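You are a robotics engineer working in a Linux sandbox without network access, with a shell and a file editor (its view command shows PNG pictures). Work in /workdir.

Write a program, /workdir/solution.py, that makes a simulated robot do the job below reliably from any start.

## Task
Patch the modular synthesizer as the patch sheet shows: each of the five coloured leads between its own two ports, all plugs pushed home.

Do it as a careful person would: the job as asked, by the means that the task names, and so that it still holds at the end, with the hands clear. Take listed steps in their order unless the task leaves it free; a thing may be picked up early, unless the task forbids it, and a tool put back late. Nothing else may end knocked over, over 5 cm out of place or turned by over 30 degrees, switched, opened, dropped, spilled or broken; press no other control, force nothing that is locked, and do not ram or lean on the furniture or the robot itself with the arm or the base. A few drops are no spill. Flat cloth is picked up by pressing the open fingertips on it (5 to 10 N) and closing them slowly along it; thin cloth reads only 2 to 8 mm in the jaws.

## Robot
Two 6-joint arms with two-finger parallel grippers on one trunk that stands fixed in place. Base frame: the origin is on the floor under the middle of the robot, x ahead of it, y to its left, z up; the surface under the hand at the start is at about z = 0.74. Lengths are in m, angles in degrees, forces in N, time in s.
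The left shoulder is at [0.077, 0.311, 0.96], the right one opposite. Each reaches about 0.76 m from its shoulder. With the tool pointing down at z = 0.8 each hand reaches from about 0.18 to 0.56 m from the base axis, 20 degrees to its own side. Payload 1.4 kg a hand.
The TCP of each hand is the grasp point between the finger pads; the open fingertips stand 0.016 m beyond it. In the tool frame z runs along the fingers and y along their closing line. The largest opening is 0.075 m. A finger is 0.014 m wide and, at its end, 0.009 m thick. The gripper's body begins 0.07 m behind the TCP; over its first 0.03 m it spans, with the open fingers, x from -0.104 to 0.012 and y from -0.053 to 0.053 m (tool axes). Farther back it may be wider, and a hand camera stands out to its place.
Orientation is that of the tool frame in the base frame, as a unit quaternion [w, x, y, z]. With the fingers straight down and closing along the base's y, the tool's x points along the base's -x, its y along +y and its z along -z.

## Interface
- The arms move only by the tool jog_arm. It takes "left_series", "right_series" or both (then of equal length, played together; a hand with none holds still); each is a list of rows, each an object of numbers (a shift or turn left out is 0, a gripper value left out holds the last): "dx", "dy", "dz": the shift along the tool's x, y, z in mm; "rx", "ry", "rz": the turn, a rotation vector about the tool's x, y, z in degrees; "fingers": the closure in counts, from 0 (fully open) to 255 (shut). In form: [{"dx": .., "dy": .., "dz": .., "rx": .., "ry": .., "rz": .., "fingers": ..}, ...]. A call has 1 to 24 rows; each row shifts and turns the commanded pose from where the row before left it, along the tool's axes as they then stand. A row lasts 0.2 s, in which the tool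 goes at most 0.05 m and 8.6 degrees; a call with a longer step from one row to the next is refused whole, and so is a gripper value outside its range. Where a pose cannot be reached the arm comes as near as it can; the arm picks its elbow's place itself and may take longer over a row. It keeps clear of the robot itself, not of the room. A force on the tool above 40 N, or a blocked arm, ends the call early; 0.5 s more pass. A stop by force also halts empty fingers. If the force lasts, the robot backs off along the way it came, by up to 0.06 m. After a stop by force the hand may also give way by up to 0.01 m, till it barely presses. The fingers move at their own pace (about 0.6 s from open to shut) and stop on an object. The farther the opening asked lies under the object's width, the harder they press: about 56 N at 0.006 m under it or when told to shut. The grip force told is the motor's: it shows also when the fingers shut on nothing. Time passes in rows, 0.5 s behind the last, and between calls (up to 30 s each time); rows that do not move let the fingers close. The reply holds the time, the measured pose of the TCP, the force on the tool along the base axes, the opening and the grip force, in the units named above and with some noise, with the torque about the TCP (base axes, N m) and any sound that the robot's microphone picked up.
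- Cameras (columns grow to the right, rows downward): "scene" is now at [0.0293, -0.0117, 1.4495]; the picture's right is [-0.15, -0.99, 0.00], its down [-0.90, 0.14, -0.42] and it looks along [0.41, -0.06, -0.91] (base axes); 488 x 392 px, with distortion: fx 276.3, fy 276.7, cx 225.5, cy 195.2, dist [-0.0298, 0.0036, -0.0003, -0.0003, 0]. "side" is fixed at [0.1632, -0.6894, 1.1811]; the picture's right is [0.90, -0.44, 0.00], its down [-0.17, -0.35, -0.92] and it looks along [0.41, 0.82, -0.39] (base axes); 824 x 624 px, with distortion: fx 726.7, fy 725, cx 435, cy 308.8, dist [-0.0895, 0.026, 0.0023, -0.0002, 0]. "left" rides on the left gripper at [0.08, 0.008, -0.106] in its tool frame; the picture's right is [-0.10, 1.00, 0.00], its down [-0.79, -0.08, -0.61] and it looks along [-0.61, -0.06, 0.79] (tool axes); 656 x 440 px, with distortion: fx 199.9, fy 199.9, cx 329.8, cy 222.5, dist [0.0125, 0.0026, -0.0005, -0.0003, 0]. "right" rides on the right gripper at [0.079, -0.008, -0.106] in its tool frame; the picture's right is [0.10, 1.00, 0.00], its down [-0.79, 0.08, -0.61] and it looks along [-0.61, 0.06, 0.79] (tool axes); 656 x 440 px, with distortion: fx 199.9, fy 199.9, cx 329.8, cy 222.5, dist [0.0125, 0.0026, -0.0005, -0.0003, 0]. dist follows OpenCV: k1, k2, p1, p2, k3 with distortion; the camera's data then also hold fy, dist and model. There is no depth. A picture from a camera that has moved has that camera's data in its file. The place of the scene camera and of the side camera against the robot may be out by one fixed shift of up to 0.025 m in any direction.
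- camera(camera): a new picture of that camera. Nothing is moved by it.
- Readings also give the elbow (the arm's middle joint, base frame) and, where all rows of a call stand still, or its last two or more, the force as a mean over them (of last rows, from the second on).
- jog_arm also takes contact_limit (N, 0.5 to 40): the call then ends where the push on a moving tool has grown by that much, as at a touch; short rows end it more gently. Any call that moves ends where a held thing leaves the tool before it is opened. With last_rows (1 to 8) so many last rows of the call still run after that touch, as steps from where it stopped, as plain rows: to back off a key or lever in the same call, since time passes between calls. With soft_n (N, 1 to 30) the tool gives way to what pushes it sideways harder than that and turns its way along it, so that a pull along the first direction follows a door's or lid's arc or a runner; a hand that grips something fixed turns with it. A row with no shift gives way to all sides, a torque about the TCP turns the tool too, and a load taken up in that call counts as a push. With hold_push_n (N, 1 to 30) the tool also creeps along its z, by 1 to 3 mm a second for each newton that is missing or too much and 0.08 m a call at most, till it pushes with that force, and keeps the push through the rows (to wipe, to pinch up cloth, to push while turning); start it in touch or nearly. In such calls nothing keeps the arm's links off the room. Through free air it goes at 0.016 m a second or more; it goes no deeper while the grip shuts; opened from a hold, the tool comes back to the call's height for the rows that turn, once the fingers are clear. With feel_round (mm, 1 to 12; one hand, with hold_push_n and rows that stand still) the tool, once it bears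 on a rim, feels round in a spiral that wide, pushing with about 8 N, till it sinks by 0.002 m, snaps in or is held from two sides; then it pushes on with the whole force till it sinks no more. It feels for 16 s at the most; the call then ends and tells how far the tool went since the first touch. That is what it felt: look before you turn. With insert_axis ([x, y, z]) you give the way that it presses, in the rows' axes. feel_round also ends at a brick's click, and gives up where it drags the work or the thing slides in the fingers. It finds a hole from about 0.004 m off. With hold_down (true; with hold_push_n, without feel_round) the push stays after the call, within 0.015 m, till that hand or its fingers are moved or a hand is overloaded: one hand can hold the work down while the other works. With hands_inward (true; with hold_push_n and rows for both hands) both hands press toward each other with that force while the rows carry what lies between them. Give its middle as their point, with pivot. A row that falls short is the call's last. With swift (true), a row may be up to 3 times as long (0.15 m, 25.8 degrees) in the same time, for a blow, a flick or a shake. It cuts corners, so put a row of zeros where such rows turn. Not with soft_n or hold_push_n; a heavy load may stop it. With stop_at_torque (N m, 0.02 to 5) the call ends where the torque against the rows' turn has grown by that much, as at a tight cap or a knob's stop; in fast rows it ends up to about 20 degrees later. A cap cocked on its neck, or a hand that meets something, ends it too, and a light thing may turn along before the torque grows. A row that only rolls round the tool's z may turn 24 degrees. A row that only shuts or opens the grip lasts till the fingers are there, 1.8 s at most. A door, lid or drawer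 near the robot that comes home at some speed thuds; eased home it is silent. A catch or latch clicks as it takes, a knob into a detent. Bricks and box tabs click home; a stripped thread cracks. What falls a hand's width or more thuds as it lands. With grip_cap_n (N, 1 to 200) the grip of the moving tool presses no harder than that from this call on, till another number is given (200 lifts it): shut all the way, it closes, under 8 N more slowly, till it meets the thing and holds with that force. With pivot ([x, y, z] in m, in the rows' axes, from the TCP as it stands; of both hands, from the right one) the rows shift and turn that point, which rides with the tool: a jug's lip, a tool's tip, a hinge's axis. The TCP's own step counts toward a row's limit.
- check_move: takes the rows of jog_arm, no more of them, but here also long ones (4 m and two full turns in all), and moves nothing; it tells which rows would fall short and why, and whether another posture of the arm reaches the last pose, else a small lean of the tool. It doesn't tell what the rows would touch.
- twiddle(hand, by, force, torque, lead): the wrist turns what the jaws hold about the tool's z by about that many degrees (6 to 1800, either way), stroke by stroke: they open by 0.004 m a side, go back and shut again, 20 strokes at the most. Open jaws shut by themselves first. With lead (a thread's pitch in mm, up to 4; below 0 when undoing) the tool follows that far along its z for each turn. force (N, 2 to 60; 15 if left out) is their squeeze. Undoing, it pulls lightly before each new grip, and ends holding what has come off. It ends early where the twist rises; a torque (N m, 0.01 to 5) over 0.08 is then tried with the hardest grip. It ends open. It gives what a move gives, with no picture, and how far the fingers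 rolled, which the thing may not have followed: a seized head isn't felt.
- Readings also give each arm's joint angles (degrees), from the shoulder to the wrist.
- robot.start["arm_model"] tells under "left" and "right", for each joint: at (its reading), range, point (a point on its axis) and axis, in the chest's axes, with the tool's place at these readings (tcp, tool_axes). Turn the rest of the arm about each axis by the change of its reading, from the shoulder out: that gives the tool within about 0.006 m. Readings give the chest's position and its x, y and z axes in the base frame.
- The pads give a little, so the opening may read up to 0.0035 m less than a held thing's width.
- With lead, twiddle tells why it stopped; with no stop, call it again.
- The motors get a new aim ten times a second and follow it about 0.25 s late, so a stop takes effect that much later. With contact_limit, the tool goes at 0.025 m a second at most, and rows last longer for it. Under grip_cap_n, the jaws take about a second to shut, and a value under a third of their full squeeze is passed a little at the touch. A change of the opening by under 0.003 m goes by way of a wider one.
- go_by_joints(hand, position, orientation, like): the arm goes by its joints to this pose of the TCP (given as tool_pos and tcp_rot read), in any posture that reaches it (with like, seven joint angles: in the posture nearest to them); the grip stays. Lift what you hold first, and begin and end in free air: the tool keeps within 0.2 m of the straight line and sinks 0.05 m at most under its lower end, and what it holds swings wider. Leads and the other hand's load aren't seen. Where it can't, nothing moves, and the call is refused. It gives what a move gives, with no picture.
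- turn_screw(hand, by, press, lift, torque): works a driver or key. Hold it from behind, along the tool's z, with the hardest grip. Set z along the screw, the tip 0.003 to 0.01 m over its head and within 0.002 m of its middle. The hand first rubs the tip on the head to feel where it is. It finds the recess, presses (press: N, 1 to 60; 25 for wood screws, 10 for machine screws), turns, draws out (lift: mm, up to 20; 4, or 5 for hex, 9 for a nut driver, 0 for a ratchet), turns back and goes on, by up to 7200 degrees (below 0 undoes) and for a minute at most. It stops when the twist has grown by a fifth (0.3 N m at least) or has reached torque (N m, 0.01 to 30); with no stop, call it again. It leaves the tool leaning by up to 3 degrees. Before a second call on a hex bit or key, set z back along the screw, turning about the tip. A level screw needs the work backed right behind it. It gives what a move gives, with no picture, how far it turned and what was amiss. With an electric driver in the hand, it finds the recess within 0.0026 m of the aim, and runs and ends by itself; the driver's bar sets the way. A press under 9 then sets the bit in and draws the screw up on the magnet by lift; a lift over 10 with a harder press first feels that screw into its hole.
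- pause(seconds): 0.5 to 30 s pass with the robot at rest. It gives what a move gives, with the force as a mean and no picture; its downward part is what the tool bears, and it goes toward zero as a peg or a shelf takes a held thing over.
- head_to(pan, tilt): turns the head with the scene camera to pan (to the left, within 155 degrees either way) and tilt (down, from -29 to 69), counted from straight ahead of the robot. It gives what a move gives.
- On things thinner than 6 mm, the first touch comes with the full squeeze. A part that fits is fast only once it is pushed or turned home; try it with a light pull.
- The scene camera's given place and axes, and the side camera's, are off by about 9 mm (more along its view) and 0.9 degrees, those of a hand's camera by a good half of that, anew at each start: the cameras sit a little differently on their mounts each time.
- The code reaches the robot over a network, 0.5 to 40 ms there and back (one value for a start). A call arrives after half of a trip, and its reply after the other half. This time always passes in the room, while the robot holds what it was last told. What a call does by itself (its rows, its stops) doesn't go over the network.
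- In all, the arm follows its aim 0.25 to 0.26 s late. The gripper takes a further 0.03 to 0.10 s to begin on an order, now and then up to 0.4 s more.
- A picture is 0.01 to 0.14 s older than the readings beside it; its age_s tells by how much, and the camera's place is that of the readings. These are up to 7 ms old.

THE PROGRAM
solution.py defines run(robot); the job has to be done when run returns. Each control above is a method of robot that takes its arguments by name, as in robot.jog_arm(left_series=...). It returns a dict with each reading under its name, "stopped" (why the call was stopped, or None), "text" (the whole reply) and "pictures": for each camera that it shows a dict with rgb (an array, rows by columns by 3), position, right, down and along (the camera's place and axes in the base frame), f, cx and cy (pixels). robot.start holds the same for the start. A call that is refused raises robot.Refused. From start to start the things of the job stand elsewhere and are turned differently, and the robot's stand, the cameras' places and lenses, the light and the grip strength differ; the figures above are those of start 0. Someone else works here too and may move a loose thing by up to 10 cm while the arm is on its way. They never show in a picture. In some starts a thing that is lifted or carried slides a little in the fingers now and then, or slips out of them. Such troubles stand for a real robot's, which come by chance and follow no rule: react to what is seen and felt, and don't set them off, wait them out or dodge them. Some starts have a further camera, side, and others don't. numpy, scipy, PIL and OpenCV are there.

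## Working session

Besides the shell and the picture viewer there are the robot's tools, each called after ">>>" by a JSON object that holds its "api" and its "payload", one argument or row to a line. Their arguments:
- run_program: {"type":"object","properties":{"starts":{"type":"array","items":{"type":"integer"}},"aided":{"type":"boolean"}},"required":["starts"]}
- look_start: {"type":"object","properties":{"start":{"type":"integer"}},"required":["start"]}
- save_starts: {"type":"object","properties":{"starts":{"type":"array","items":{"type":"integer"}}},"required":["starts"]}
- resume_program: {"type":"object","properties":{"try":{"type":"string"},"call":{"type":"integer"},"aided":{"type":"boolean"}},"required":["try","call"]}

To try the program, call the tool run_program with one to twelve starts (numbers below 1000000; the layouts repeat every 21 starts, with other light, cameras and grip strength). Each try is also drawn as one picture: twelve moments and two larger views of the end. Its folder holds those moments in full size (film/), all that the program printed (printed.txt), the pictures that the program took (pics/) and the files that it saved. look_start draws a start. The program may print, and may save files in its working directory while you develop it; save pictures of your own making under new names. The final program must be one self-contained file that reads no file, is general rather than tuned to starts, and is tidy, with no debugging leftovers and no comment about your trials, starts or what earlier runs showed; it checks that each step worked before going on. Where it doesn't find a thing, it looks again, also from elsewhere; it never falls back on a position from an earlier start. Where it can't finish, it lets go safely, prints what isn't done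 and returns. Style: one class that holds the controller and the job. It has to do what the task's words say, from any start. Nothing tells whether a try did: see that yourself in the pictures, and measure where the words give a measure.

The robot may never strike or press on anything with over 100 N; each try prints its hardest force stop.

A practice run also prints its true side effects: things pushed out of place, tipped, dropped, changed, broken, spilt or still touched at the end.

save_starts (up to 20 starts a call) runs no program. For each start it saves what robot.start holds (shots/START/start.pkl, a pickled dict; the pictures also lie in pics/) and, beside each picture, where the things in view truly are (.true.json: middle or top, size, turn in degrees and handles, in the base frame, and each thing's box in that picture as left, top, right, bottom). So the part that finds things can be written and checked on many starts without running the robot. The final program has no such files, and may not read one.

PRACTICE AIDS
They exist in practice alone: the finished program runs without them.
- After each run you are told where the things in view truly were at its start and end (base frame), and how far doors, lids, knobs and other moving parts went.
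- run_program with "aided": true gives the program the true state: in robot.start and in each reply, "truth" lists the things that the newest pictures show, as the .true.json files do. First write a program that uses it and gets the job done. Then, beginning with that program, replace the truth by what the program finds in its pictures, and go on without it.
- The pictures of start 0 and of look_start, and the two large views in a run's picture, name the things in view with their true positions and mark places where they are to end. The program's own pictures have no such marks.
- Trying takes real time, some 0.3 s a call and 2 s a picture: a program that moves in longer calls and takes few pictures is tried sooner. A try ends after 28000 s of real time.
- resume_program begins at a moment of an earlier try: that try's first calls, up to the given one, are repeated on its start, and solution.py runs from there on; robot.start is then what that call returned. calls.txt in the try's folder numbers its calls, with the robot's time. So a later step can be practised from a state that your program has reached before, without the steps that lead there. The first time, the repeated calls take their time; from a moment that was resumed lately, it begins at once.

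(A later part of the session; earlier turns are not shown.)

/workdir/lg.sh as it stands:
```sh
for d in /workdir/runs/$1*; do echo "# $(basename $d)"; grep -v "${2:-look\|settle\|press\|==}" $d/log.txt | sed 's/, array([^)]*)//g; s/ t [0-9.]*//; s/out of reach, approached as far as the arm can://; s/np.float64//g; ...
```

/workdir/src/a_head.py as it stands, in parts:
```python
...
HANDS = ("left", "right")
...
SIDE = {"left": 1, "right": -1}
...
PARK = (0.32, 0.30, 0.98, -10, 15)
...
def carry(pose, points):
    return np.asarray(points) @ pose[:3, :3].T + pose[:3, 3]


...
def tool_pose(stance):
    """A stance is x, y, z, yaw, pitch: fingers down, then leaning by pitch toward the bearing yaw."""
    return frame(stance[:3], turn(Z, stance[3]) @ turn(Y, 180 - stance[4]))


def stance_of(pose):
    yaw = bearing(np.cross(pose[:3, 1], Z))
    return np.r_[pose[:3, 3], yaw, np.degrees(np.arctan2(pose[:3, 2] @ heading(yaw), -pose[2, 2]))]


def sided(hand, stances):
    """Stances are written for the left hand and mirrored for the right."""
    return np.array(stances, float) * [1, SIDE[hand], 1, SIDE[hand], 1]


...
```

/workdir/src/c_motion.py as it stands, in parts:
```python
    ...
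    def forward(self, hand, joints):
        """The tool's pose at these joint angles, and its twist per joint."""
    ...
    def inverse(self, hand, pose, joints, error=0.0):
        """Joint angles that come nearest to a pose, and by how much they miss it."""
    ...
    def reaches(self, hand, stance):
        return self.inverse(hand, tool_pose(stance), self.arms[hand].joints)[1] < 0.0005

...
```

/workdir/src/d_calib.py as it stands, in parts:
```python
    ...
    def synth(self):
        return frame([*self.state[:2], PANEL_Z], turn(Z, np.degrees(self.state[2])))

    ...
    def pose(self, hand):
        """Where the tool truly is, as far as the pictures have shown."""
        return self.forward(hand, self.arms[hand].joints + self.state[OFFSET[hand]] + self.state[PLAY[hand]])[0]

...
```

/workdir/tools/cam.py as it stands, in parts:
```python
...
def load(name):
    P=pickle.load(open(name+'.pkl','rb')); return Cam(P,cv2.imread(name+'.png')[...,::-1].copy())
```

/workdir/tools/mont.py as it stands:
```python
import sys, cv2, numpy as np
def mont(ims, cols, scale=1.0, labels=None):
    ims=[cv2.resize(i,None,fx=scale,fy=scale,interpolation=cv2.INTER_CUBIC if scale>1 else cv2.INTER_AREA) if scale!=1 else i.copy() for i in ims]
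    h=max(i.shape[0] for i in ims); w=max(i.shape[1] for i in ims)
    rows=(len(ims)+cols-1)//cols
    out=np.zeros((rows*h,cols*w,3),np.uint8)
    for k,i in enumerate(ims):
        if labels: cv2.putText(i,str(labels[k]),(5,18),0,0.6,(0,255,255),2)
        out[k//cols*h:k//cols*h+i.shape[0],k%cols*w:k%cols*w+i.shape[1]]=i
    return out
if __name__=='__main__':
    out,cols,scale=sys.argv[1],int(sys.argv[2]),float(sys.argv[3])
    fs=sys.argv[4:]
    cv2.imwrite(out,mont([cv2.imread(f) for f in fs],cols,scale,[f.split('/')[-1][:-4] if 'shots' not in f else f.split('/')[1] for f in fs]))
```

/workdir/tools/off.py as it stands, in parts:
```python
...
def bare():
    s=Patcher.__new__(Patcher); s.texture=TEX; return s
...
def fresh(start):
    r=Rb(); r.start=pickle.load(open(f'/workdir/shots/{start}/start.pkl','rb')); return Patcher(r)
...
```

>>> {"api": "run_program", "payload": {
  "starts": [42,44,45,47,49,51],
  "aided": true
}}

```text
start 42: the program ran to its end; ended at 362 s after 221 calls; force stops 0; side effects: none; picture: runs/033_start42/film.png
truly, at the start (base frame, m): red synth lead middle [0.291, -0.078, 0.744]; red plug middle [0.389, -0.08, 0.746], turned -101.0 degrees; red plug middle [0.374, -0.133, 0.746], turned -112.0 degrees; yellow synth lead middle [0.287, 0.204, 0.743]; yellow plug middle [0.384, 0.219, 0.746], turned -94.0 degrees; yellow plug middle [0.381, 0.177, 0.746], turned -94.0 degrees; green synth lead middle [0.431, -0.277, 0.743]; green plug middle [0.517, -0.23, 0.746], turned -74.0 degrees; green plug middle [0.529, -0.27, 0.746], turned -74.0 degrees; blue synth lead middle [0.294, 0.107, 0.743]; blue plug middle [0.391, 0.108, 0.746], turned -101.0 degrees; blue plug middle [0.383, 0.067, 0.746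], turned -101.0 degrees; white synth lead middle [0.316, -0.049, 0.743]; white plug middle [0.39, 0.016, 0.746], turned -62.0 degrees; white plug middle [0.411, -0.021, 0.746], turned -61.0 degrees; low block middle [0.305, 0.318, 0.755], turned -94.0 degrees
truly, at the end (base frame, m): red synth lead middle [0.435, -0.007, 0.747]; red plug middle [0.398, -0.088, 0.746], turned -114.0 degrees; red plug middle [0.344, 0.013, 0.746], turned 159.0 degrees; yellow synth lead middle [0.287, 0.204, 0.743]; yellow plug middle [0.384, 0.219, 0.746], turned -94.0 degrees; yellow plug middle [0.381, 0.177, 0.746], turned -94.0 degrees; green synth lead middle [0.431, -0.277, 0.743]; green plug middle [0.517, -0.23, 0.746], turned -74.0 degrees; green plug middle [0.529, -0.27, 0.746], turned -74.0 degrees; blue synth lead middle [0.294, 0.107, 0.743]; blue plug middle [0.391, 0.108, 0.746], turned -101.0 degrees; blue plug middle [0.383, 0.065, 0.746], turned -104.0 degrees; white synth lead middle [0.316, -0.049, 0.743]; white plug middle [0.39, 0.015, 0.746], turned -63.0 degrees; white plug middle [0.411, -0.021, 0.746], turned -61.0 degrees; short block middle [0.385, 0.318, 0.767], turned -86.0 degrees
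truly, parts that move: brown mailer left inner wall turns from 90 (shut) to 0 (open) degrees: -0 at the start, -0 to -0 on the way, -0 at the end
Trying again: the dangling red plug was not found at rest.
Trying again: the dangling red plug was not found at rest.
Trying again: the dangling red plug was not found at rest.
0 362.1

start 44: the program ran to its end; ended at 344 s after 210 calls; force stops 0; side effects: none; picture: runs/033_start44/film.png
truly, at the start (base frame, m): red synth lead middle [0.302, -0.151, 0.743]; red plug middle [0.373, -0.084, 0.746], turned -59.0 degrees; red plug middle [0.394, -0.12, 0.746], turned -60.0 degrees; yellow synth lead middle [0.276, 0.211, 0.743]; yellow plug middle [0.372, 0.197, 0.746], turned -110.0 degrees; yellow plug middle [0.357, 0.158, 0.746], turned -110.0 degrees; green synth lead middle [0.297, -0.218, 0.744]; green plug middle [0.394, -0.208, 0.746], turned -95.0 degrees; green plug middle [0.391, -0.245, 0.746], turned -96.0 degrees; blue synth lead middle [0.284, 0.065, 0.743]; blue plug middle [0.38, 0.083, 0.746], turned -91.0 degrees; blue plug middle [0.379, 0.041, 0.746], turned -91.0 degrees; white synth lead middle [0.306, -0.021, 0.743]; white plug middle [0.401, 0.003, 0.746], turned -88.0 degrees; white plug middle [0.402, -0.039, 0.746], turned -88.0 degrees; modular synthesizer middle [0.554, -0.049, 0.766], turned -86.0 degrees
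truly, at the end (base frame, m): red synth lead middle [0.445, -0.01, 0.781]; red plug middle [0.405, -0.081, 0.749], turned -139.0 degrees; red plug middle [0.36, 0.02, 0.749], turned 127.0 degrees; yellow synth lead middle [0.276, 0.211, 0.743]; yellow plug middle [0.372, 0.197, 0.746], turned -110.0 degrees; yellow plug middle [0.357, 0.158, 0.746], turned -110.0 degrees; green synth lead middle [0.297, -0.218, 0.743]; green plug middle [0.394, -0.208, 0.746], turned -96.0 degrees; green plug middle [0.391, -0.245, 0.746], turned -96.0 degrees; blue synth lead middle [0.284, 0.064, 0.743]; blue plug middle [0.38, 0.082, 0.746], turned -92.0 degrees; blue plug middle [0.379, 0.041, 0.746], turned -91.0 degrees; white synth lead middle [0.306, -0.023, 0.743]; white plug middle [0.401, 0.0, 0.746], turned -85.0 degrees; white plug middle [0.402, -0.039, 0.746], turned -88.0 degrees; short block middle [0.385, 0.318, 0.767], turned -86.0 degrees
truly, parts that move: brown mailer left inner wall turns from 90 (shut) to 0 (open) degrees: -0 at the start, -0 to -0 on the way, -0 at the end
Trying again: the dangling red plug was not found at rest.
Trying again: the dangling red plug was not found at rest.
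Trying again: the dangling red plug was not found at rest.
0 344.3

start 45: the program ran to its end; ended at 371 s after 222 calls; force stops 0; side effects: none; picture: runs/033_start45/film.png
truly, at the start (base frame, m): red synth lead middle [0.306, 0.024, 0.743]; red plug middle [0.402, 0.037, 0.746], turned -95.0 degrees; red plug middle [0.399, -0.005, 0.746], turned -95.0 degrees; yellow synth lead middle [0.297, 0.285, 0.743]; yellow plug middle [0.387, 0.323, 0.746], turned -79.0 degrees; yellow plug middle [0.395, 0.282, 0.746], turned -79.0 degrees; green synth lead middle [0.308, -0.074, 0.743]; green plug middle [0.406, -0.082, 0.746], turned -107.0 degrees; green plug middle [0.393, -0.122, 0.746], turned -107.0 degrees; blue synth lead middle [0.306, 0.188, 0.743]; blue plug middle [0.402, 0.207, 0.746], turned -91.0 degrees; blue plug middle [0.401, 0.165, 0.746], turned -91.0 degrees; white synth lead middle [0.297, 0.093, 0.743]; white plug middle [0.393, 0.115, 0.746], turned -89.0 degrees; white plug middle [0.393, 0.073, 0.746], turned -89.0 degrees; brown mailer left front ear middle [0.304, -0.368, 0.741], turned to -0.0 degrees (shut 90.0, open 0.0)
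truly, at the end (base frame, m): red synth lead middle [0.388, 0.014, 0.768]; red plug middle [0.402, -0.001, 0.746], turned 34.0 degrees; red plug middle [0.381, 0.108, 0.746], turned -116.0 degrees; yellow synth lead middle [0.297, 0.285, 0.743]; yellow plug middle [0.387, 0.323, 0.746], turned -79.0 degrees; yellow plug middle [0.395, 0.282, 0.746], turned -79.0 degrees; green synth lead middle [0.307, -0.078, 0.743]; green plug middle [0.406, -0.083, 0.746], turned -102.0 degrees; green plug middle [0.394, -0.121, 0.746], turned -107.0 degrees; blue synth lead middle [0.306, 0.188, 0.743]; blue plug middle [0.402, 0.207, 0.746], turned -91.0 degrees; blue plug middle [0.401, 0.165, 0.746], turned -91.0 degrees; white synth lead middle [0.297, 0.095, 0.743]; white plug middle [0.392, 0.123, 0.746], turned -89.0 degrees; white plug middle [0.393, 0.073, 0.746], turned -88.0 degrees; modular synthesizer middle [0.552, 0.056, 0.766], turned -88.0 degrees
truly, parts that move: brown mailer left front ear turns from 90 (shut) to 0 (open) degrees: -0 at the start, -0 to -0 on the way, -0 at the end; brown mailer left inner wall turns from 90 (shut) to 0 (open) degrees: -0 at the start, -0 to -0 on the way, -0 at the end
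Trying again: the dangling red plug was not found at rest.
Trying again: the dangling red plug was not found at rest.
Trying again: the dangling red plug was not found at rest.
0 371.3

start 47: the program ran to its end; ended at 422 s after 271 calls; force stops 0; side effects: none; picture: runs/033_start47/film.png
truly, at the start (base frame, m): red synth lead middle [0.308, -0.126, 0.743]; red plug middle [0.4, -0.094, 0.746], turned -83.0 degrees; red plug middle [0.405, -0.136, 0.746], turned -83.0 degrees; yellow synth lead middle [0.301, 0.159, 0.743]; yellow plug middle [0.386, 0.208, 0.746], turned -72.0 degrees; yellow plug middle [0.398, 0.168, 0.746], turned -72.0 degrees; green synth lead middle [0.337, -0.245, 0.743]; green plug middle [0.428, -0.207, 0.746], turned -80.0 degrees; green plug middle [0.435, -0.248, 0.746], turned -80.0 degrees; blue synth lead middle [0.299, 0.087, 0.743]; blue plug middle [0.394, 0.112, 0.746], turned -87.0 degrees; blue plug middle [0.396, 0.07, 0.746], turned -87.0 degrees; white synth lead middle [0.318, -0.022, 0.743]; white plug middle [0.401, 0.03, 0.746], turned -71.0 degrees; white plug middle [0.415, -0.01, 0.746], turned -71.0 degrees; low block middle [0.305, 0.318, 0.755], turned -94.0 degrees
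truly, at the end (base frame, m): red synth lead middle [0.582, 0.112, 0.822]; red plug middle [0.542, 0.14, 0.802], turned 145.0 degrees; red plug middle [0.543, 0.093, 0.802], turned 97.0 degrees; yellow synth lead middle [0.301, 0.159, 0.743]; yellow plug middle [0.386, 0.208, 0.746], turned -72.0 degrees; yellow plug middle [0.398, 0.168, 0.746], turned -72.0 degrees; green synth lead middle [0.455, 0.033, 0.775]; green plug middle [0.383, 0.07, 0.753], turned 124.0 degrees; green plug middle [0.419, 0.05, 0.746], turned 171.0 degrees; blue synth lead middle [0.296, 0.086, 0.743]; blue plug middle [0.394, 0.113, 0.746], turned -88.0 degrees; blue plug middle [0.389, 0.056, 0.746], turned -92.0 degrees; white synth lead middle [0.297, 0.165, 0.746]; white plug middle [0.377, 0.092, 0.747], turned -145.0 degrees; white plug middle [0.308, 0.072, 0.746], turned -147.0 degrees; brown mailer left inner wall middle [0.385, -0.389, 0.741], turned to -0.0 degrees (shut 90.0, open 0.0)
truly, parts that move: brown mailer left inner wall turns from 90 (shut) to 0 (open) degrees: -0 at the start, -0 to -0 on the way, -0 at the end
Trying again: the dangling green plug was not found at rest.
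Trying again: the dangling green plug was not found at rest.
Trying again: the dangling green plug was not found at rest.
2 421.4

start 49: the program ran to its end; ended at 378 s after 224 calls; force stops 0; side effects: none; picture: runs/033_start49/film.png
truly, at the start (base frame, m): red synth lead middle [0.277, -0.156, 0.743]; red plug middle [0.372, -0.132, 0.746], turned -89.0 degrees; red plug middle [0.373, -0.174, 0.746], turned -89.0 degrees; yellow synth lead middle [0.46, 0.159, 0.743]; yellow plug middle [0.555, 0.181, 0.746], turned -90.0 degrees; yellow plug middle [0.555, 0.139, 0.746], turned -90.0 degrees; green synth lead middle [0.349, -0.338, 0.743]; green plug middle [0.419, -0.27, 0.746], turned -58.0 degrees; green plug middle [0.441, -0.306, 0.746], turned -58.0 degrees; blue synth lead middle [0.301, 0.003, 0.743]; blue plug middle [0.387, 0.051, 0.746], turned -73.0 degrees; blue plug middle [0.399, 0.01, 0.746], turned -73.0 degrees; white synth lead middle [0.28, -0.069, 0.743]; white plug middle [0.374, -0.04, 0.746], turned -85.0 degrees; white plug middle [0.378, -0.082, 0.746], turned -85.0 degrees; low block middle [0.305, 0.345, 0.755], turned -86.0 degrees
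truly, at the end (base frame, m): red synth lead middle [0.404, -0.096, 0.751]; red plug middle [0.38, -0.016, 0.749], turned 170.0 degrees; red plug middle [0.342, -0.119, 0.746], turned -14.0 degrees; yellow synth lead middle [0.46, 0.159, 0.743]; yellow plug middle [0.555, 0.181, 0.746], turned -90.0 degrees; yellow plug middle [0.555, 0.139, 0.746], turned -90.0 degrees; green synth lead middle [0.349, -0.338, 0.743]; green plug middle [0.419, -0.27, 0.746], turned -58.0 degrees; green plug middle [0.441, -0.306, 0.746], turned -58.0 degrees; blue synth lead middle [0.3, 0.008, 0.743]; blue plug middle [0.386, 0.054, 0.746], turned -76.0 degrees; blue plug middle [0.399, 0.015, 0.746], turned -77.0 degrees; white synth lead middle [0.28, -0.07, 0.743]; white plug middle [0.374, -0.04, 0.746], turned -85.0 degrees; white plug middle [0.377, -0.082, 0.746], turned -85.0 degrees; short block middle [0.385, 0.268, 0.767], turned -86.0 degrees
truly, parts that move: brown mailer left inner wall turns from 90 (shut) to 0 (open) degrees: -0 at the start, -0 to -0 on the way, -0 at the end
Trying again: the dangling red plug was not found at rest.
Trying again: the dangling red plug was not found at rest.
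Trying again: the dangling red plug was not found at rest.
0 378.1

start 51: the program ran to its end; ended at 287 s after 181 calls; force stops 0; side effects: none; picture: runs/033_start51/film.png
truly, at the start (base frame, m): red synth lead middle [0.279, -0.087, 0.743]; red plug middle [0.374, -0.065, 0.746], turned -89.0 degrees; red plug middle [0.375, -0.107, 0.746], turned -89.0 degrees; yellow synth lead middle [0.424, 0.25, 0.743]; yellow plug middle [0.521, 0.245, 0.746], turned -105.0 degrees; yellow plug middle [0.51, 0.204, 0.746], turned -105.0 degrees; green synth lead middle [0.35, -0.226, 0.743]; green plug middle [0.448, -0.226, 0.746], turned -102.0 degrees; green plug middle [0.439, -0.267, 0.746], turned -102.0 degrees; blue synth lead middle [0.271, 0.039, 0.743]; blue plug middle [0.357, 0.086, 0.746], turned -74.0 degrees; blue plug middle [0.369, 0.045, 0.746], turned -74.0 degrees; white synth lead middle [0.35, 0.009, 0.743]; white plug middle [0.447, 0.035, 0.746], turned -97.0 degrees; white plug middle [0.442, -0.007, 0.746], turned -97.0 degrees; brown mailer left front ear middle [0.304, -0.468, 0.741], turned to -0.0 degrees (shut 90.0, open 0.0)
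truly, at the end (base frame, m): red synth lead middle [0.469, 0.09, 0.776]; red plug middle [0.422, 0.012, 0.751], turned 175.0 degrees; red plug middle [0.385, 0.114, 0.746], turned 101.0 degrees; yellow synth lead middle [0.424, 0.25, 0.743]; yellow plug middle [0.521, 0.245, 0.746], turned -105.0 degrees; yellow plug middle [0.51, 0.204, 0.746], turned -105.0 degrees; green synth lead middle [0.35, -0.226, 0.743]; green plug middle [0.448, -0.226, 0.746], turned -102.0 degrees; green plug middle [0.439, -0.267, 0.746], turned -102.0 degrees; blue synth lead middle [0.271, 0.039, 0.743]; blue plug middle [0.357, 0.085, 0.746], turned -73.0 degrees; blue plug middle [0.369, 0.045, 0.746], turned -74.0 degrees; white synth lead middle [0.35, 0.009, 0.743]; white plug middle [0.447, 0.034, 0.746], turned -95.0 degrees; white plug middle [0.442, -0.006, 0.746], turned -100.0 degrees; short block middle [0.385, 0.318, 0.767], turned -86.0 degrees
truly, parts that move: brown mailer left front ear turns from 90 (shut) to 0 (open) degrees: -0 at the start, -0 to -0 on the way, -0 at the end; brown mailer left inner wall turns from 90 (shut) to 0 (open) degrees: -0 at the start, -0 to -0 on the way, -0 at the end
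Trying again: the dangling red plug was not found at rest.
Trying again: the right hand missed the plug.
Trying again: the dangling red plug was not found at rest.
0 287.2
```

```bash
cd /workdir; sh lg.sh 033 "look\|settle\|press\|==" 1700 100
```

```text
# 033_start42
lying 008_left_16 [('[-14.5 -4.2 -0.6] tilt 90/88', 0.68)]|lying 009_right_17 [('[-13.3 -4.9 -0.5] tilt 90/88', 0.67), ('[-14.1 -6.2 -0.5] tilt 90/90', 0.7|chosen ('right', 0, 20) [374. -82.] -10|refind 010_right_20 [0.61] moved 2.0 err [1.5 -0.7 -0.7] tilt 90/88|grasp right 0.0098 [1.3 -0. 12.2] -69.8|hanging 012_left_31 0.69 [ 6. -17. 9.] err [0.3 -0.1 0.5] tilt 3/4|refind 013_left_33 [0.73] moved 0.6 err [0.2 -0.2 0.5] tilt 3/4|grasp left 0.01 [4.5 0. 13.2] 60.1|hanging 015_right_46 0.12 [-48. -38. 8.] err [ 7.7 -86. 16.4] tilt 12/2|hanging 016_right_48 0.0 None err -|hanging 017_right_50 0.0 None err -|hanging 018_right_52 0.18 [-54. 29. -14.] err [ 0.8 -19. -6. ] tilt 10/2|hanging 019_right_54 0.14 [-48. -39. 6.] err [ 7.9 -86.2 13.7] tilt 12/2|hanging 020_right_56 0.21 [-54. 4. 17.] err [ 1.6 -43.1 25.4] tilt 7/2|hanging 021_right_58 0.28 [-55. 30. 2.] err [ 0.6 -17. 10.3] tilt 2/2|SETBACK 62 the dangling red plug was not found at rest|lying 024_left_72 [('[-1.7 2.5 -3.6] tilt 90/72', 0.73), ('[-1.5 0.4 -0.4] tilt 90/90', 0.74)]|lying 025_right_73 [('[-4.2 0.8 -3.5] tilt 90/72', 0.76), ('[-2. 0.6 -0.5] tilt 90/90', 0.65), ('|chosen ('left', 180, 20) [405. 83.] -105|refind 026_left_76 [0.62] moved 1.2 err [-0.7 0.3 -0.3] tilt 90/90|grasp left 0.0096 [-1.9 0. 13.5] 109.7|hanging 028_right_87 0.37 [25. 25. -3.] err [57. 43.7 -37.6] tilt 3/3|refind 029_right_89 [0.1] moved 9.2 err [-3.5 -10.6 -34. ] tilt 8/17|hanging 030_right_92 0.43 [-25. -15. 32.] err [0. -6. -1.1] tilt 4/4|refind 031_right_94 [0.72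] moved 5.5 err [2.6 -1.4 1.5] tilt 4/3|hanging 032_right_97 0.14 [-20. -7. 18.] err [11.6 7. -16.1] tilt 6/3|hanging 033_right_99 0.19 [-30. -16. 20.] err [ 1.7 -2. -13.6

0 362.1
# 033_start44
lying 008_left_16 [('[-1.5 -0.6 -0.5] tilt 90/90', 0.78)]|lying 009_right_17 [('[-1.3 -1.1 -0.5] tilt 90/90', 0.62), ('[-1.8 -1.2 -0.5] tilt 90/90', 0.7)]|chosen ('right', 0, 20) [375. -91.] 30|refind 010_right_20 [0.58] moved 0.8 err [-1.3 -0.9 -0.5] tilt 90/90|grasp right 0.0097 [2. -0. 12.7] -70.0|hanging 012_left_31 0.71 [12. -14. 8.] err [0.9 -2.8 -0. ] tilt 3/3|refind 013_left_33 [0.67] moved 1.9 err [1.9 -0.6 0.3] tilt 3/3|grasp left 0.0097 [4. -0. 12.1] 60.1|hanging 015_right_45 0.15 [-41. -31. 13.] err [ 8.8 -78.6 25. ] tilt 12/1|hanging 016_right_47 0.15 [-48. 8. 12.] err [ 2.6 -39.8 23.9] tilt 4/1|hanging 017_right_49 0.0 None err -|hanging 018_right_51 0.0 None err -|hanging 019_right_53 0.0 None err -|hanging 020_right_55 0.19 [-50. 3. 15.] err [ 0.7 -43.9 26.5] tilt 4/1|hanging 021_right_57 0.14 [-48. 20. -7.] err [ 1.7 -27.4 5.1] tilt 6/1|SETBACK 61 the dangling red plug was not found at rest|lying 024_left_71 [('[-0. -0.6 -0.5] tilt 90/90', 0.75), ('[0.1 3. -3.6] tilt 90/72', 0.75)]|lying 025_right_72 [('[-3.2 1. -3.5] tilt 90/72', 0.76)]|chosen ('left', 180, 20) [393. 120.] -119|refind 026_left_75 [0.69] moved 1.7 err [-0.5 -1.5 -0.4] tilt 90/90|grasp left 0.01 [0.3 0. 11.8] 109.9|hanging 028_right_87 0.45 [-21. -17. 32.] err [0.9 -0.1 -0.1] tilt 3/2|refind 029_right_89 [0.52] moved 1.2 err [-0.4 -0.4 0.4] tilt 3/2|grasp right 0.0097 [3.1 -0. 12.2] 59.9|hanging 031_left_101 0.0 None err -|hanging 032_left_103 0.0 None err -|hanging 033_left_105 0.0 None err -|hanging 034_left_107 0.0 None err -|hanging 035_left_109 0.0 None err -|hanging 036_left_111 0.0 None err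 -|hanging 037_left_113 0.0 None err -|SETBACK 117 the dangling red plug was not found at rest

0 344.3
# 033_start45
lying 008_left_16 [('[-2.3 0.9 -0.6] tilt 90/90', 0.74), ('[-1.3 0.8 -0.5] tilt 90/90', 0.73)]|lying 009_right_17 [('[-1.5 0.4 -0.6] tilt 90/90', 0.65), ('[-1. 0.4 -0.6] tilt 90/90', 0.67)]|chosen ('left', 0, 20) [389. 45.] -4|refind 010_left_20 [0.64] moved 1.3 err [-0.8 0.4 -0.5] tilt 90/90|grasp left 0.0098 [2.1 -0. 13.2] -69.9|hanging 012_right_32 0.4 [-4. -3. 4.] err [0.6 0.8 0.8] tilt 5/3|refind 013_right_34 [0.56] moved 1.5 err [-0.2 1. 1.1] tilt 5/4|grasp right 0.0096 [1.6 0. 13.2] 61.4|hanging 015_left_48 0.0 None err -|hanging 016_left_50 0.34 [17. -18. -7.] err [111. 24.4 13.7] tilt 19/6|refind 017_left_52 [0.] moved 0.0 err [-2.4 87.3 14.7] tilt 19/9|hanging 018_left_55 0.0 None err -|hanging 019_left_57 0.38 [-48. -20. -16.] err [1.9 20.9 5.9] tilt 8/4|refind 020_left_59 [0.19] moved 6.6 err [-15. 8.2 3.6] tilt 12/4|hanging 021_left_62 0.23 [-46. -39. -10.] err [3.1 1.9 11.6] tilt 9/4|hanging 022_left_64 0.0 None err -|hanging 023_left_66 0.0 None err -|SETBACK 70 the dangling red plug was not found at rest|lying 026_left_80 [('[2.1 4.3 -7.5] tilt 90/93', 0.66), ('[-3. -0.2 -3.5] tilt 90/75', 0.76)]|lying 027_right_81 [('[-3.6 1.2 -7.5] tilt 90/93', 0.57), ('[-1.7 -1.9 -3.5] tilt 90/75', 0.76), ('|chosen ('right', 180, 20) [395. -12.] 140|refind 028_right_84 [0.64] moved 0.8 err [-2.6 -0.5 -3.3] tilt 90/75|grasp right 0.0096 [-0. -0. 13.5] 109.7|hanging 030_left_95 0.0 None err -|hanging 031_left_97 0.0 None err -|hanging 032_left_99 0.0 None err -|hanging 033_left_101 0.0 None err -|hanging 034_left_103 0.0 None err -|hanging 035_left_105 0.0 None err -|hanging 036_left_107 0.0 None err -|SETBACK 111 the dangling red plug was not found at rest|lying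 039_left

0 371.3
# 033_start47
lying 008_left_16 [('[4.6 3.9 -0.5] tilt 90/90', 0.69)]|lying 009_right_17 [('[4.6 3.4 -0.5] tilt 90/90', 0.67), ('[5.3 3.7 -0.5] tilt 90/90', 0.67)]|chosen ('right', 0, 20) [410. -132.] 7|refind 010_right_20 [0.64] moved 0.7 err [4.8 3.4 -0.8] tilt 90/90|grasp right 0.0094 [0.8 0. 11.4] -69.9|hanging 012_left_31 0.58 [-0. 0. 8.] err [0.5 -1.1 0.8] tilt 3/3|refind 013_left_33 [0.62] moved 1.1 err [0.2 -0.1 0.7] tilt 3/3|grasp left 0.0096 [3.3 0. 13.2] 60.0|hanging 015_right_48 0.2 [-47. 28. -12.] err [-0.1 0.3 13.2] tilt 13/5|hanging 016_right_50 0.0 None err -|hanging 017_right_52 0.23 [-47. 15. -9.] err [ 0.1 -12. 15.5] tilt 10/5|hanging 018_right_54 0.19 [-47. 30. -11.] err [0.8 3. 14.1] tilt 12/5|hanging 019_right_56 0.19 [-47. 28. -11.] err [0.7 0.6 13.9] tilt 13/5|hanging 020_right_58 0.33 [-48. 26. -17.] err [-0.7 -0.7 8.2] tilt 7/5|refind 021_right_60 [0.45] moved 7.3 err [-1.1 1.5 1. ] tilt 8/5|grasp right 0.01 [5. -0. 13.3] 56.9|refind 023_right_66 [0.54 0.32] moved 1.9 err [0.1 -1.2 0.3] tilt 4/5|held left [1.8 -0.3 13.7] 61.6|refind 023_right_66 [0.44 0.51] moved 2.4 err [-0.8 -0.7 0.4] tilt 4/3|held right [3.7 -0. 15.3] 62.8|refind 024_left_68 [0.6] moved 0.7 err [-0.4 -0.4 0.6] tilt 0/3|held left [1.5 -0.2 14.2] 61.6|refind 025_left_70 [0.55] moved 0.3 err [-0.7 -0.9 0.6] tilt 0/3|held left [1.3 -0.1 14.6] 61.6|hole left True 2| > 77 heard: snap|plugged red left|refind 026_right_83 [0.47] moved 0.6 err [-0.6 0.2 0.5] tilt 2/2|held right [3.2 0. 15.3] 62.7|refind 027_right_85 [0.53] moved 0.6 err [-0.3 0.2 -0.7] tilt 1/1|held right [3.7 0.1 15.6] 62.8|hole right True 1| > 88 heard: snap|plugged red right|lying 030_left_96 []|lying 031_right_97 [('[-0.5 -0.2 -

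2 421.4
# 033_start49
lying 008_left_16 []|lying 009_right_17 [('[-5.7 -8.5 -0.5] tilt 90/90', 0.7), ('[-4.7 -8.6 -0.5] tilt 90/90', 0.7)]|chosen ('right', 0, 20) [367. -183.] 1|refind 010_right_20 [0.67] moved 0.6 err [-5. -8.9 -0.6] tilt 90/90|grasp right 0.0095 [1.5 0. 11.5] -69.9|hanging 012_left_32 0.6 [3. 0. 3.] err [0.5 -8.7 0.3] tilt 1/5|refind 013_left_34 [0.64] moved 2.1 err [1.7 0. 1.5] tilt 2/4|grasp left 0.0096 [4.1 -0. 13.1] 59.9|hanging 015_right_49 0.18 [14. 46. -13.] err [66. 8.1 13.9] tilt 10/4|hanging 016_right_51 0.0 None err -|hanging 017_right_53 0.15 [-53. -6. -13.] err [-1.4 -42.7 14.1] tilt 4/4|hanging 018_right_55 0.0 None err -|hanging 019_right_57 0.0 None err -|hanging 020_right_59 0.0 None err -|hanging 021_right_61 0.14 [-52. -4. -15.] err [ 0. -40.5 12.5] tilt 4/4|SETBACK 65 the dangling red plug was not found at rest|lying 024_left_75 [('[-1.2 -1.7 -0.5] tilt 90/90', 0.71), ('[-3.4 -0.4 -0.6] tilt 90/90', 0.42)]|lying 025_right_76 [('[-1.1 -1.5 -0.5] tilt 90/90', 0.68)]|chosen ('left', 180, 20) [348. 118.] 127|refind 026_left_79 [0.71] moved 0.9 err [-2.3 -1.4 -0.5] tilt 90/90|grasp left 0.0096 [1.3 0. 11.8] 110.3|hanging 028_right_91 0.23 [18. 1. -7.] err [-12.4 -6.5 -42.3] tilt 2/4|hanging 029_right_93 0.68 [30. 8. 36.] err [-1.1 -1.2 1.4] tilt 5/4|refind 030_right_95 [0.65] moved 1.5 err [-2.2 0.6 0.2] tilt 5/4|grasp right 0.0097 [3.2 -0. 13.1] 60.2|hanging 032_left_107 0.0 None err -|hanging 033_left_109 0.0 None err -|hanging 034_left_111 0.26 [-63. -21. -5.] err [-0.9 10. 1. ] tilt 22/31|hanging 035_left_113 0.28 [-62. -20. -6.] err [1. 10.9 -0. ] tilt 19/31|hanging 036_left_115 0.15 [-56. -6. 19.] err [7.6 24.3 24.9] tilt 9/31|hanging 037_left_117 0.0 No

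0 378.1
# 033_start51
lying 008_left_16 [('[4.5 -2.3 -0.5] tilt 90/90', 0.66)]|lying 009_right_17 [('[2.5 -3.2 -0.5] tilt 90/90', 0.79), ('[1.7 -3.2 -0.5] tilt 90/90', 0.7)]|chosen ('right', 0, 20) [377. -110.] 0|refind 010_right_20 [0.68] moved 1.0 err [0.7 -3.3 -0.7] tilt 90/90|grasp right 0.0095 [1.9 0. 11.8] -69.7|hanging 012_left_31 0.0 None err -|hanging 013_left_33 0.46 [11. -28. -2.] err [ 4. -13.9 -6.3] tilt 2/1|refind 014_left_35 [0.31] moved 13.0 err [18.8 -0.2 3.3] tilt 3/3|hanging 015_left_38 0.65 [6. -6. 7.] err [0.2 0.2 1.6] tilt 3/3|refind 016_left_40 [0.56] moved 2.1 err [1. 0.9 0.4] tilt 3/3|grasp left 0.0099 [2.8 -0. 12.9] 60.0|hanging 018_right_53 0.0 None err -|hanging 019_right_55 0.31 [-18. -12. 4.] err [-10.2 -30.2 20.3] tilt 19/14|hanging 020_right_57 0.55 [-16. 1. -4.] err [-16.2 -12.4 8.7] tilt 18/17|refind 021_right_59 [0.1] moved 6.4 err [17.9 -51.2 13.8] tilt 22/6|hanging 022_right_62 0.27 [-42. -18. 2.] err [ 6.8 -51.2 29.4] tilt 20/4|hanging 023_right_64 0.21 [-48. 33. -12.] err [2.5 -0. 14.6] tilt 8/4|hanging 024_right_66 0.28 [-48. 33. -15.] err [2.8 -0.1 11.7] tilt 10/4|hanging 025_right_68 0.17 [-53. 28. -8.] err [-2.8 -5. 19.3] tilt 18/4|SETBACK 72 the dangling red plug was not found at rest|lying 028_left_82 [('[-2.2 -1.7 -2.4] tilt 90/80', 0.71), ('[-3.4 0.7 -0.5] tilt 90/86', 0.69)]|lying 029_right_83 [('[-2.7 0. -0.5] tilt 90/86', 0.79), ('[-1.2 -2.3 -2.3] tilt 90/80', 0.68)]|chosen ('left', 180, 20) [355. 110.] 122|refind 030_left_86 [0.62] moved 1.4 err [-3.4 -1.4 -2.3] tilt 90/80|grasp left 0.0095 [0.3 0. 11.6] 109.9|hanging 032_right_98 0.2 [20. 28. -12.] err [-15.8 -34. -59.3] tilt 20/10|hanging 033_right_100 0.0 None err -|hanging 034_right_102 0.

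0 287.2
```

```bash
cd /workdir; cat > /tmp/h1.py <<'E'
import sys; sys.path.insert(0,'/workdir/tools')
from off import *
for d in sorted(glob.glob('runs/033*'))+sorted(glob.glob('runs/030*'))[1:4]:
    seen=set()
    for f in sorted(glob.glob(d+'/[0-9]*.pkl')):
        P=pickle.load(open(f,'rb')); s=bare(); s.__dict__.update(P['ctl'])
        hs=[h for h in HANDS if s.arms[h].held]
        if len(hs)!=1 or s.arms[hs[0]].stance[2]<1.0: continue
        h=hs[0]; key=(h,round(s.arms[h].held.slant,2))
        T=[t for t in P['truth'] or [] if t['name'].endswith(' plug') and t['centre'][2]>0.76 and t['centre'][2]<0.95 and abs(t['centre'][2]-.802)>.0011]
        if not T: continue
        if (key,1) in seen: continue
        if key not in seen: seen.add(key); continue
        seen.add((key,1))
        M=s.synth@np.linalg.inv(P['synth_true']); c=carry(M,T[0]['centre'])
        print(d[-11:],f.split('/')[-1][:3],h[0],round(s.arms[h].held.slant),(sided(h,stance_of(s.pose(h)))*[1000,1000,1000,1,1]).round(),(c*1000*[1,SIDE[h],1]).round(),T[0]['tilt'])
E
timeout 300 python /tmp/h1.py
```

```text
033_start42 012 r -70 [ 399.    1. 1189.  -35.   75.] [373.  26. 860.] 4
033_start42 015 l 60 [ 337.   71. 1078.  -55.   17.] [367.  28. 822.] 2
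033_start42 028 l 110 [ 351.   61. 1149.  -55.   34.] [348.  -3. 870.] 3
033_start42 039 r 60 [ 340.   69. 1079.  -55.   16.] [354.   7. 826.] 35
033_start42 052 r 110 [ 351.   61. 1148.  -54.   34.] [333.   9. 897.] 35
033_start42 065 r 110 [ 351.   61. 1149.  -55.   34.] [326.  14. 894.] 35
033_start44 012 r -70 [ 398.   -0. 1189.  -35.   75.] [378.  20. 860.] 3
033_start44 015 l 60 [ 338.   70. 1074.  -55.   19.] [372.  27. 818.] 1
033_start44 028 l 110 [ 350.   63. 1149.  -54.   34.] [358.  -2. 867.] 2
033_start44 031 r 60 [ 338.   72. 1075.  -55.   18.] [347.  14. 828.] 37
033_start44 044 r 110 [ 351.   61. 1150.  -54.   34.] [345.   2. 886.] 33
033_start44 061 r 110 [ 350.   61. 1149.  -55.   34.] [338.   9. 889.] 33
033_start45 012 l -70 [ 399.   -0. 1187.  -35.   75.] [363.   5. 855.] 3
033_start45 015 r 61 [ 338.   70. 1077.  -55.   17.] [439.   1. 823.] 21
033_start45 030 r 110 [ 350.   59. 1147.  -55.   34.] [403.   4. 897.] 37
033_start45 043 r -70 [ 399.    1. 1188.  -35.   75.] [380.  37. 873.] 20
033_start45 046 l 71 [ 339.   71. 1079.  -55.   16.] [353.  -0. 809.] 19
033_start45 059 r -69 [ 400.   -2. 1188.  -35.   75.] [385.  40. 884.] 24
033_start45 062 l 41 [ 339.   70. 1081.  -55.   17.] [367.  27. 833.] 26
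033_start47 012 r -70 [ 397.    0. 1186.  -35.   75.] [366.   8. 859.] 3
033_start47 015 l 60 [ 339.   71. 1076.  -55.   18.] [375.   7. 805.] 5
033_start47 034 r -70 [ 400.   -0. 1186.  -35.   74.] [378.  20. 853.] 4
033_start47 037 l 60 [ 338.   71. 1077.  -55.   18.] [368.  26. 809.] 1
033_start47 050 l 110 [ 350.   59. 1146.  -55.   34.] [391.  11. 879.] 34
033_start47 063 l 110 [ 350.   59. 1150.  -55.   34.] [408.  44. 876.] 21
033_start47 076 l 110 [ 349.   60. 1150.  -55.   34.] [413.  43. 879.] 35Traceback (most recent call last):
    m, n = a.shape[-2:]
    ^^^^
ValueError: not enough values to unpack (expected 2, got 0)

During handling of the above exception, another exception occurred:

Traceback (most recent call last):
  File "/tmp/h1.py", line 15, in <module>
    M=s.synth@np.linalg.inv(P['synth_true']); c=carry(M,T[0]['centre'])
              ~~~~~~~~~~~~~^^^^^^^^^^^^^^^^^
numpy.linalg.LinAlgError: 0-dimensional array given. Array must be at least two-dimensional
```

View /workdir/runs/033_start42/film.png

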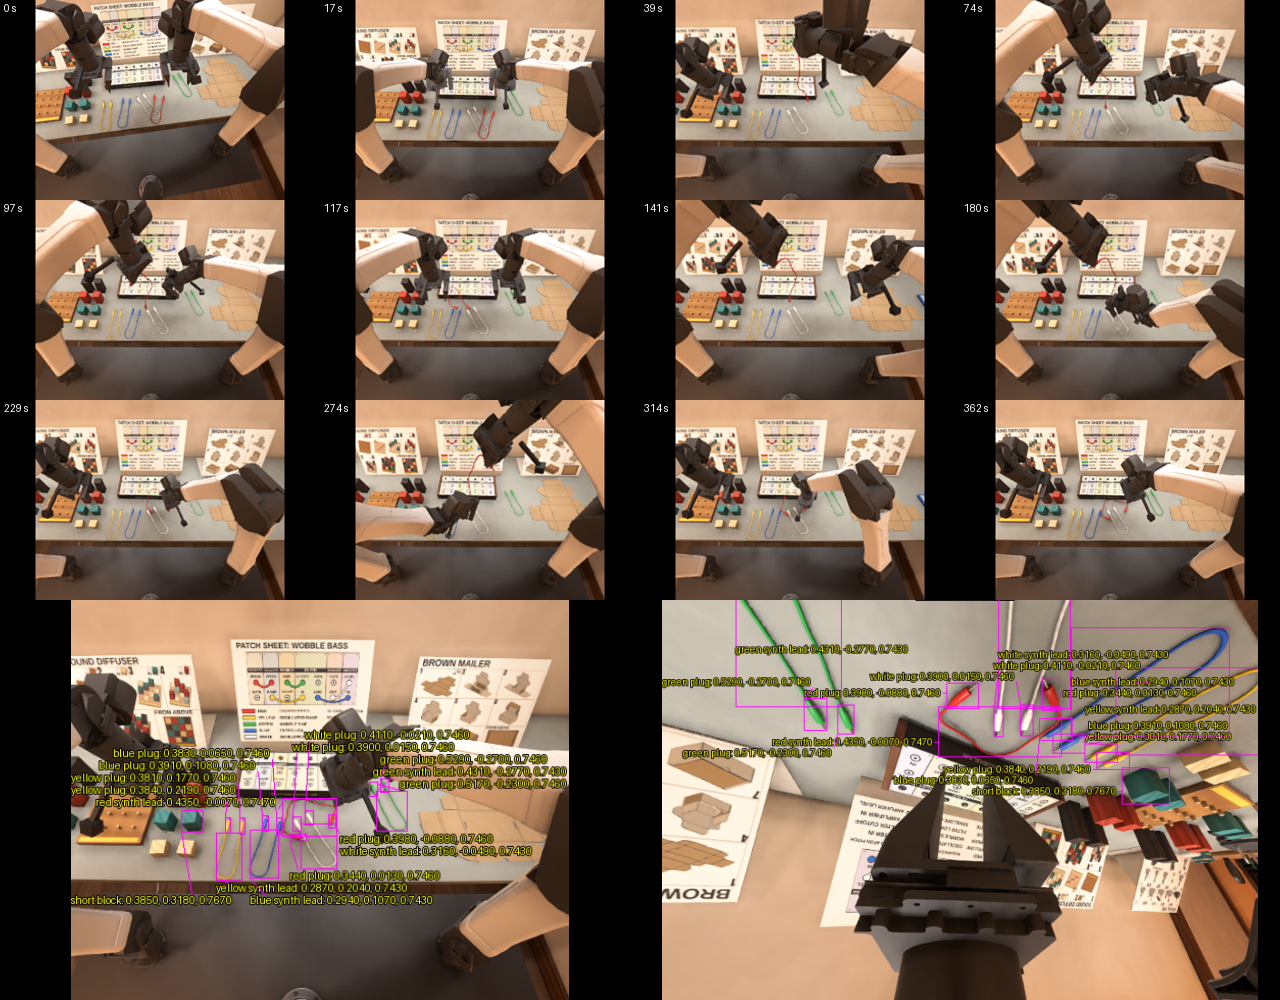

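```bash
cd /workdir; sed -i "s/for d in sorted(glob.glob('runs\/033\*'))+sorted(glob.glob('runs\/030\*'))\[1:4\]:/for d in [x for a in sys.argv[1:] for x in sorted(glob.glob('runs\/'+a+'*'))]:/; s/M=s.synth@np.linalg.inv(P\['synth_true'\]);/M=np.eye(4) if P['synth_true'] is None else s.synth@np.linalg.inv(P['synth_true']);/" /tmp/h1.py; cp /tmp/h1.py tools/hangs.py; timeout 300 python tools/hangs.py 030_start2 030_start33 029 033_start49 033_start51
```

```text
030_start21 016 r -70 [ 400.    1. 1188.  -35.   75.] [374.   2. 849.] 5
030_start22 016 l -70 [ 402.    1. 1187.  -35.   75.] [391.  14. 853.] 5
030_start22 022 r 60 [ 384.   32. 1097.  -55.   24.] [366. -34. 827.] 8
030_start23 016 r -70 [ 398.   -0. 1188.  -35.   74.] [368.  10. 853.] 3
030_start23 022 l 60 [ 401.   17. 1112.  -54.   30.] [445. -43. 844.] 5
030_start24 016 l -70 [ 401.    2. 1188.  -34.   75.] [368.  11. 851.] 3
030_start24 022 r 60 [ 384.   34. 1092.  -55.   23.] [425. -22. 817.] 4
030_start29 016 r -70 [ 399.    1. 1187.  -35.   75.] [389.  13. 843.] 3
030_start29 022 l 60 [ 380.   37. 1089.  -55.   22.] [417. -13. 832.] 7
030_start33 016 r -70 [ 398.   -0. 1187.  -35.   75.] [365.  10. 851.] 1
030_start33 022 l 60 [ 382.   35. 1093.  -55.   23.] [333. -64. 834.] 16
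029_start13 012 r -70 [ 401.    4. 1188.  -34.   74.] [369.  14. 850.] 3
029_start13 015 l 60 [ 379.   38. 1091.  -55.   22.] [376. -23. 822.] 5
/029_start5 012 r -70 [ 397.   -1. 1187.  -35.   75.] [366.   7. 858.] 3
/029_start5 015 l 60 [ 385.   32. 1097.  -55.   25.] [359. -65. 843.] 13
/029_start6 012 r -70 [ 400.    0. 1186.  -35.   74.] [384.  35. 849.] 4
/029_start6 015 l 60 [ 378.   38. 1092.  -55.   22.] [411. -16. 834.] 2
/029_start8 012 r -70 [ 400.    2. 1189.  -34.   75.] [378.  10. 852.] 4
/029_start8 015 l 60 [ 384.   31. 1093.  -55.   24.] [425. -31. 823.] 5
033_start49 012 r -70 [ 399.    3. 1185.  -35.   74.] [369.  -0. 855.] 5
033_start49 028 l 110 [ 351.   61. 1150.  -55.   34.] [411.  23. 870.] 4
033_start49 032 r 60 [ 338.   72. 1076.  -55.   17.] [359.  11. 824.] 31
033_start49 045 l -70 [ 401.    0. 1188.  -35.   75.] [395.  33. 888.] 31
033_start49 058 l -70 [ 400.    3. 1187.  -34.   75.] [397.  31. 878.] 28
033_start49 063 r 85 [ 339.   70. 1078.  -55.   17.] [370.  29. 835.] 28
033_start51 012 r -70 [ 399.    1. 1187.  -35.   75.] [355.  18. 858.] 4
033_start51 018 l 60 [ 338.   71. 1074.  -55.   19.] [348.  31. 805.] 3
033_start51 032 l 110 [ 350.   63. 1148.  -54.   34.] [415.  78. 882.] 10
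033_start51 053 l 110 [ 349.   59. 1150.  -55.   34.] [402.   0. 885.] 37
```

```bash
cd /workdir; cat > /tmp/r1.py <<'E'
import sys; sys.path.insert(0,'/workdir/tools')
from off import *
s=fresh(0); h='left'; j=s.inverse(h,tool_pose(np.array(PARK)),s.arms[h].joints)[0]; s.arms[h].joints=j
for z in (1.08,1.10,1.12):
  for yaw in (-55,-30,-80):
    out=[]
    for x,y in ((.30,.10),(.34,.07),(.36,.05),(.38,.05),(.34,.11)):
        p=next((p for p in range(0,50,2) if s.reaches(h,[x,y,z,yaw,p])),None); out.append(p)
    print(z,yaw,out)
for st in ([.25,.09,.94,-35,40],[.35,.13,.9,-80,55],[.27,.07,.93,-28,40],[.26,.06,.9,-28,50],[.37,.0,.85,-52,25],[.37,0,.85,-52,70]):
    q,e=s.inverse(h,tool_pose(np.array(st)),j); T=s.forward(h,q)[0]; print(st,round(e,4),np.degrees(q).round(),(T@s.arms[h].mount)[:3,3].round(3),carry(T,[0,0,-.186]).round(3))
E
timeout 200 python /tmp/r1.py; grep -h "out of reach\|STOP\|  >" runs/033*/log.txt | cut -c1-170 | sort | uniq -c | sort -rn | head -20
```

```text
1.08 -55 [18, 20, 22, 24, 18]
1.08 -30 [18, 20, 22, 22, 18]
1.08 -80 [22, 24, 26, 28, 24]
1.1 -55 [22, 24, 26, 26, 24]
1.1 -30 [22, 24, 26, 26, 22]
1.1 -80 [26, 30, 30, 32, 30]
1.12 -55 [26, 28, 30, 30, 28]
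1.12 -30 [26, 28, 28, 30, 26]
1.12 -80 [32, 34, 36, 38, 36]
[0.25, 0.09, 0.94, -35, 40] 0.0 [ 52. -22. 138.  26. 101.  13.] [0.148 0.171 0.97 ] [0.152 0.159 1.082]
[0.35, 0.13, 0.9, -80, 55] 0.0 [ 13.   1. 133.  17.  41. -54.] [0.334 0.263 0.896] [0.324 0.28  1.007]
[0.27, 0.07, 0.93, -28, 40] 0.0 [ 53. -14. 134.  22. 106.  20.] [0.159 0.138 0.96 ] [0.164 0.126 1.072]
[0.26, 0.06, 0.9, -28, 50] 0.0 [ 60. -15. 148.   2. 114.  22.] [0.146 0.129 0.907] [0.134 0.127 1.02 ]
[0.37, 0.0, 0.85, -52, 25] 0.0 [ 43.  28. 101.  26.  86.  -8.] [0.303 0.097 0.913] [0.322 0.062 1.019]
[0.37, 0, 0.85, -52, 70] 0.0 [ 40.  22. 147. -59.  79.  -4.] [0.297 0.105 0.811] [0.262 0.138 0.914]
      1   > 88 heard: snap
      1   > 77 heard: snap
```

```bash
cd /workdir; d=runs/033_start42; python tools/mont.py v/a.png 2 1.0 $d/014_right*.png $d/015_right*.png $d/022_side*.png $d/039_*.png; ls $d | grep png | sed -n 12,42p | tr '\n' ' '
```

```text
011_left_29.png 012_left_31.png 013_left_33.png 014_right_44.png 015_right_46.png 016_right_48.png 017_right_50.png 018_right_52.png 019_right_54.png 020_right_56.png 021_right_58.png 022_side_setback.png 023_scene_setback.png 024_left_72.png 025_right_73.png 026_left_76.png 027_right_85.png 028_right_87.png 029_right_89.png 030_right_92.png 031_right_94.png 032_right_97.png 033_right_99.png 034_right_101.png 035_right_103.png 036_right_106.png 037_right_108.png 038_left_118.png 039_left_120.png 040_left_122.png 041_left_124.png 
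```

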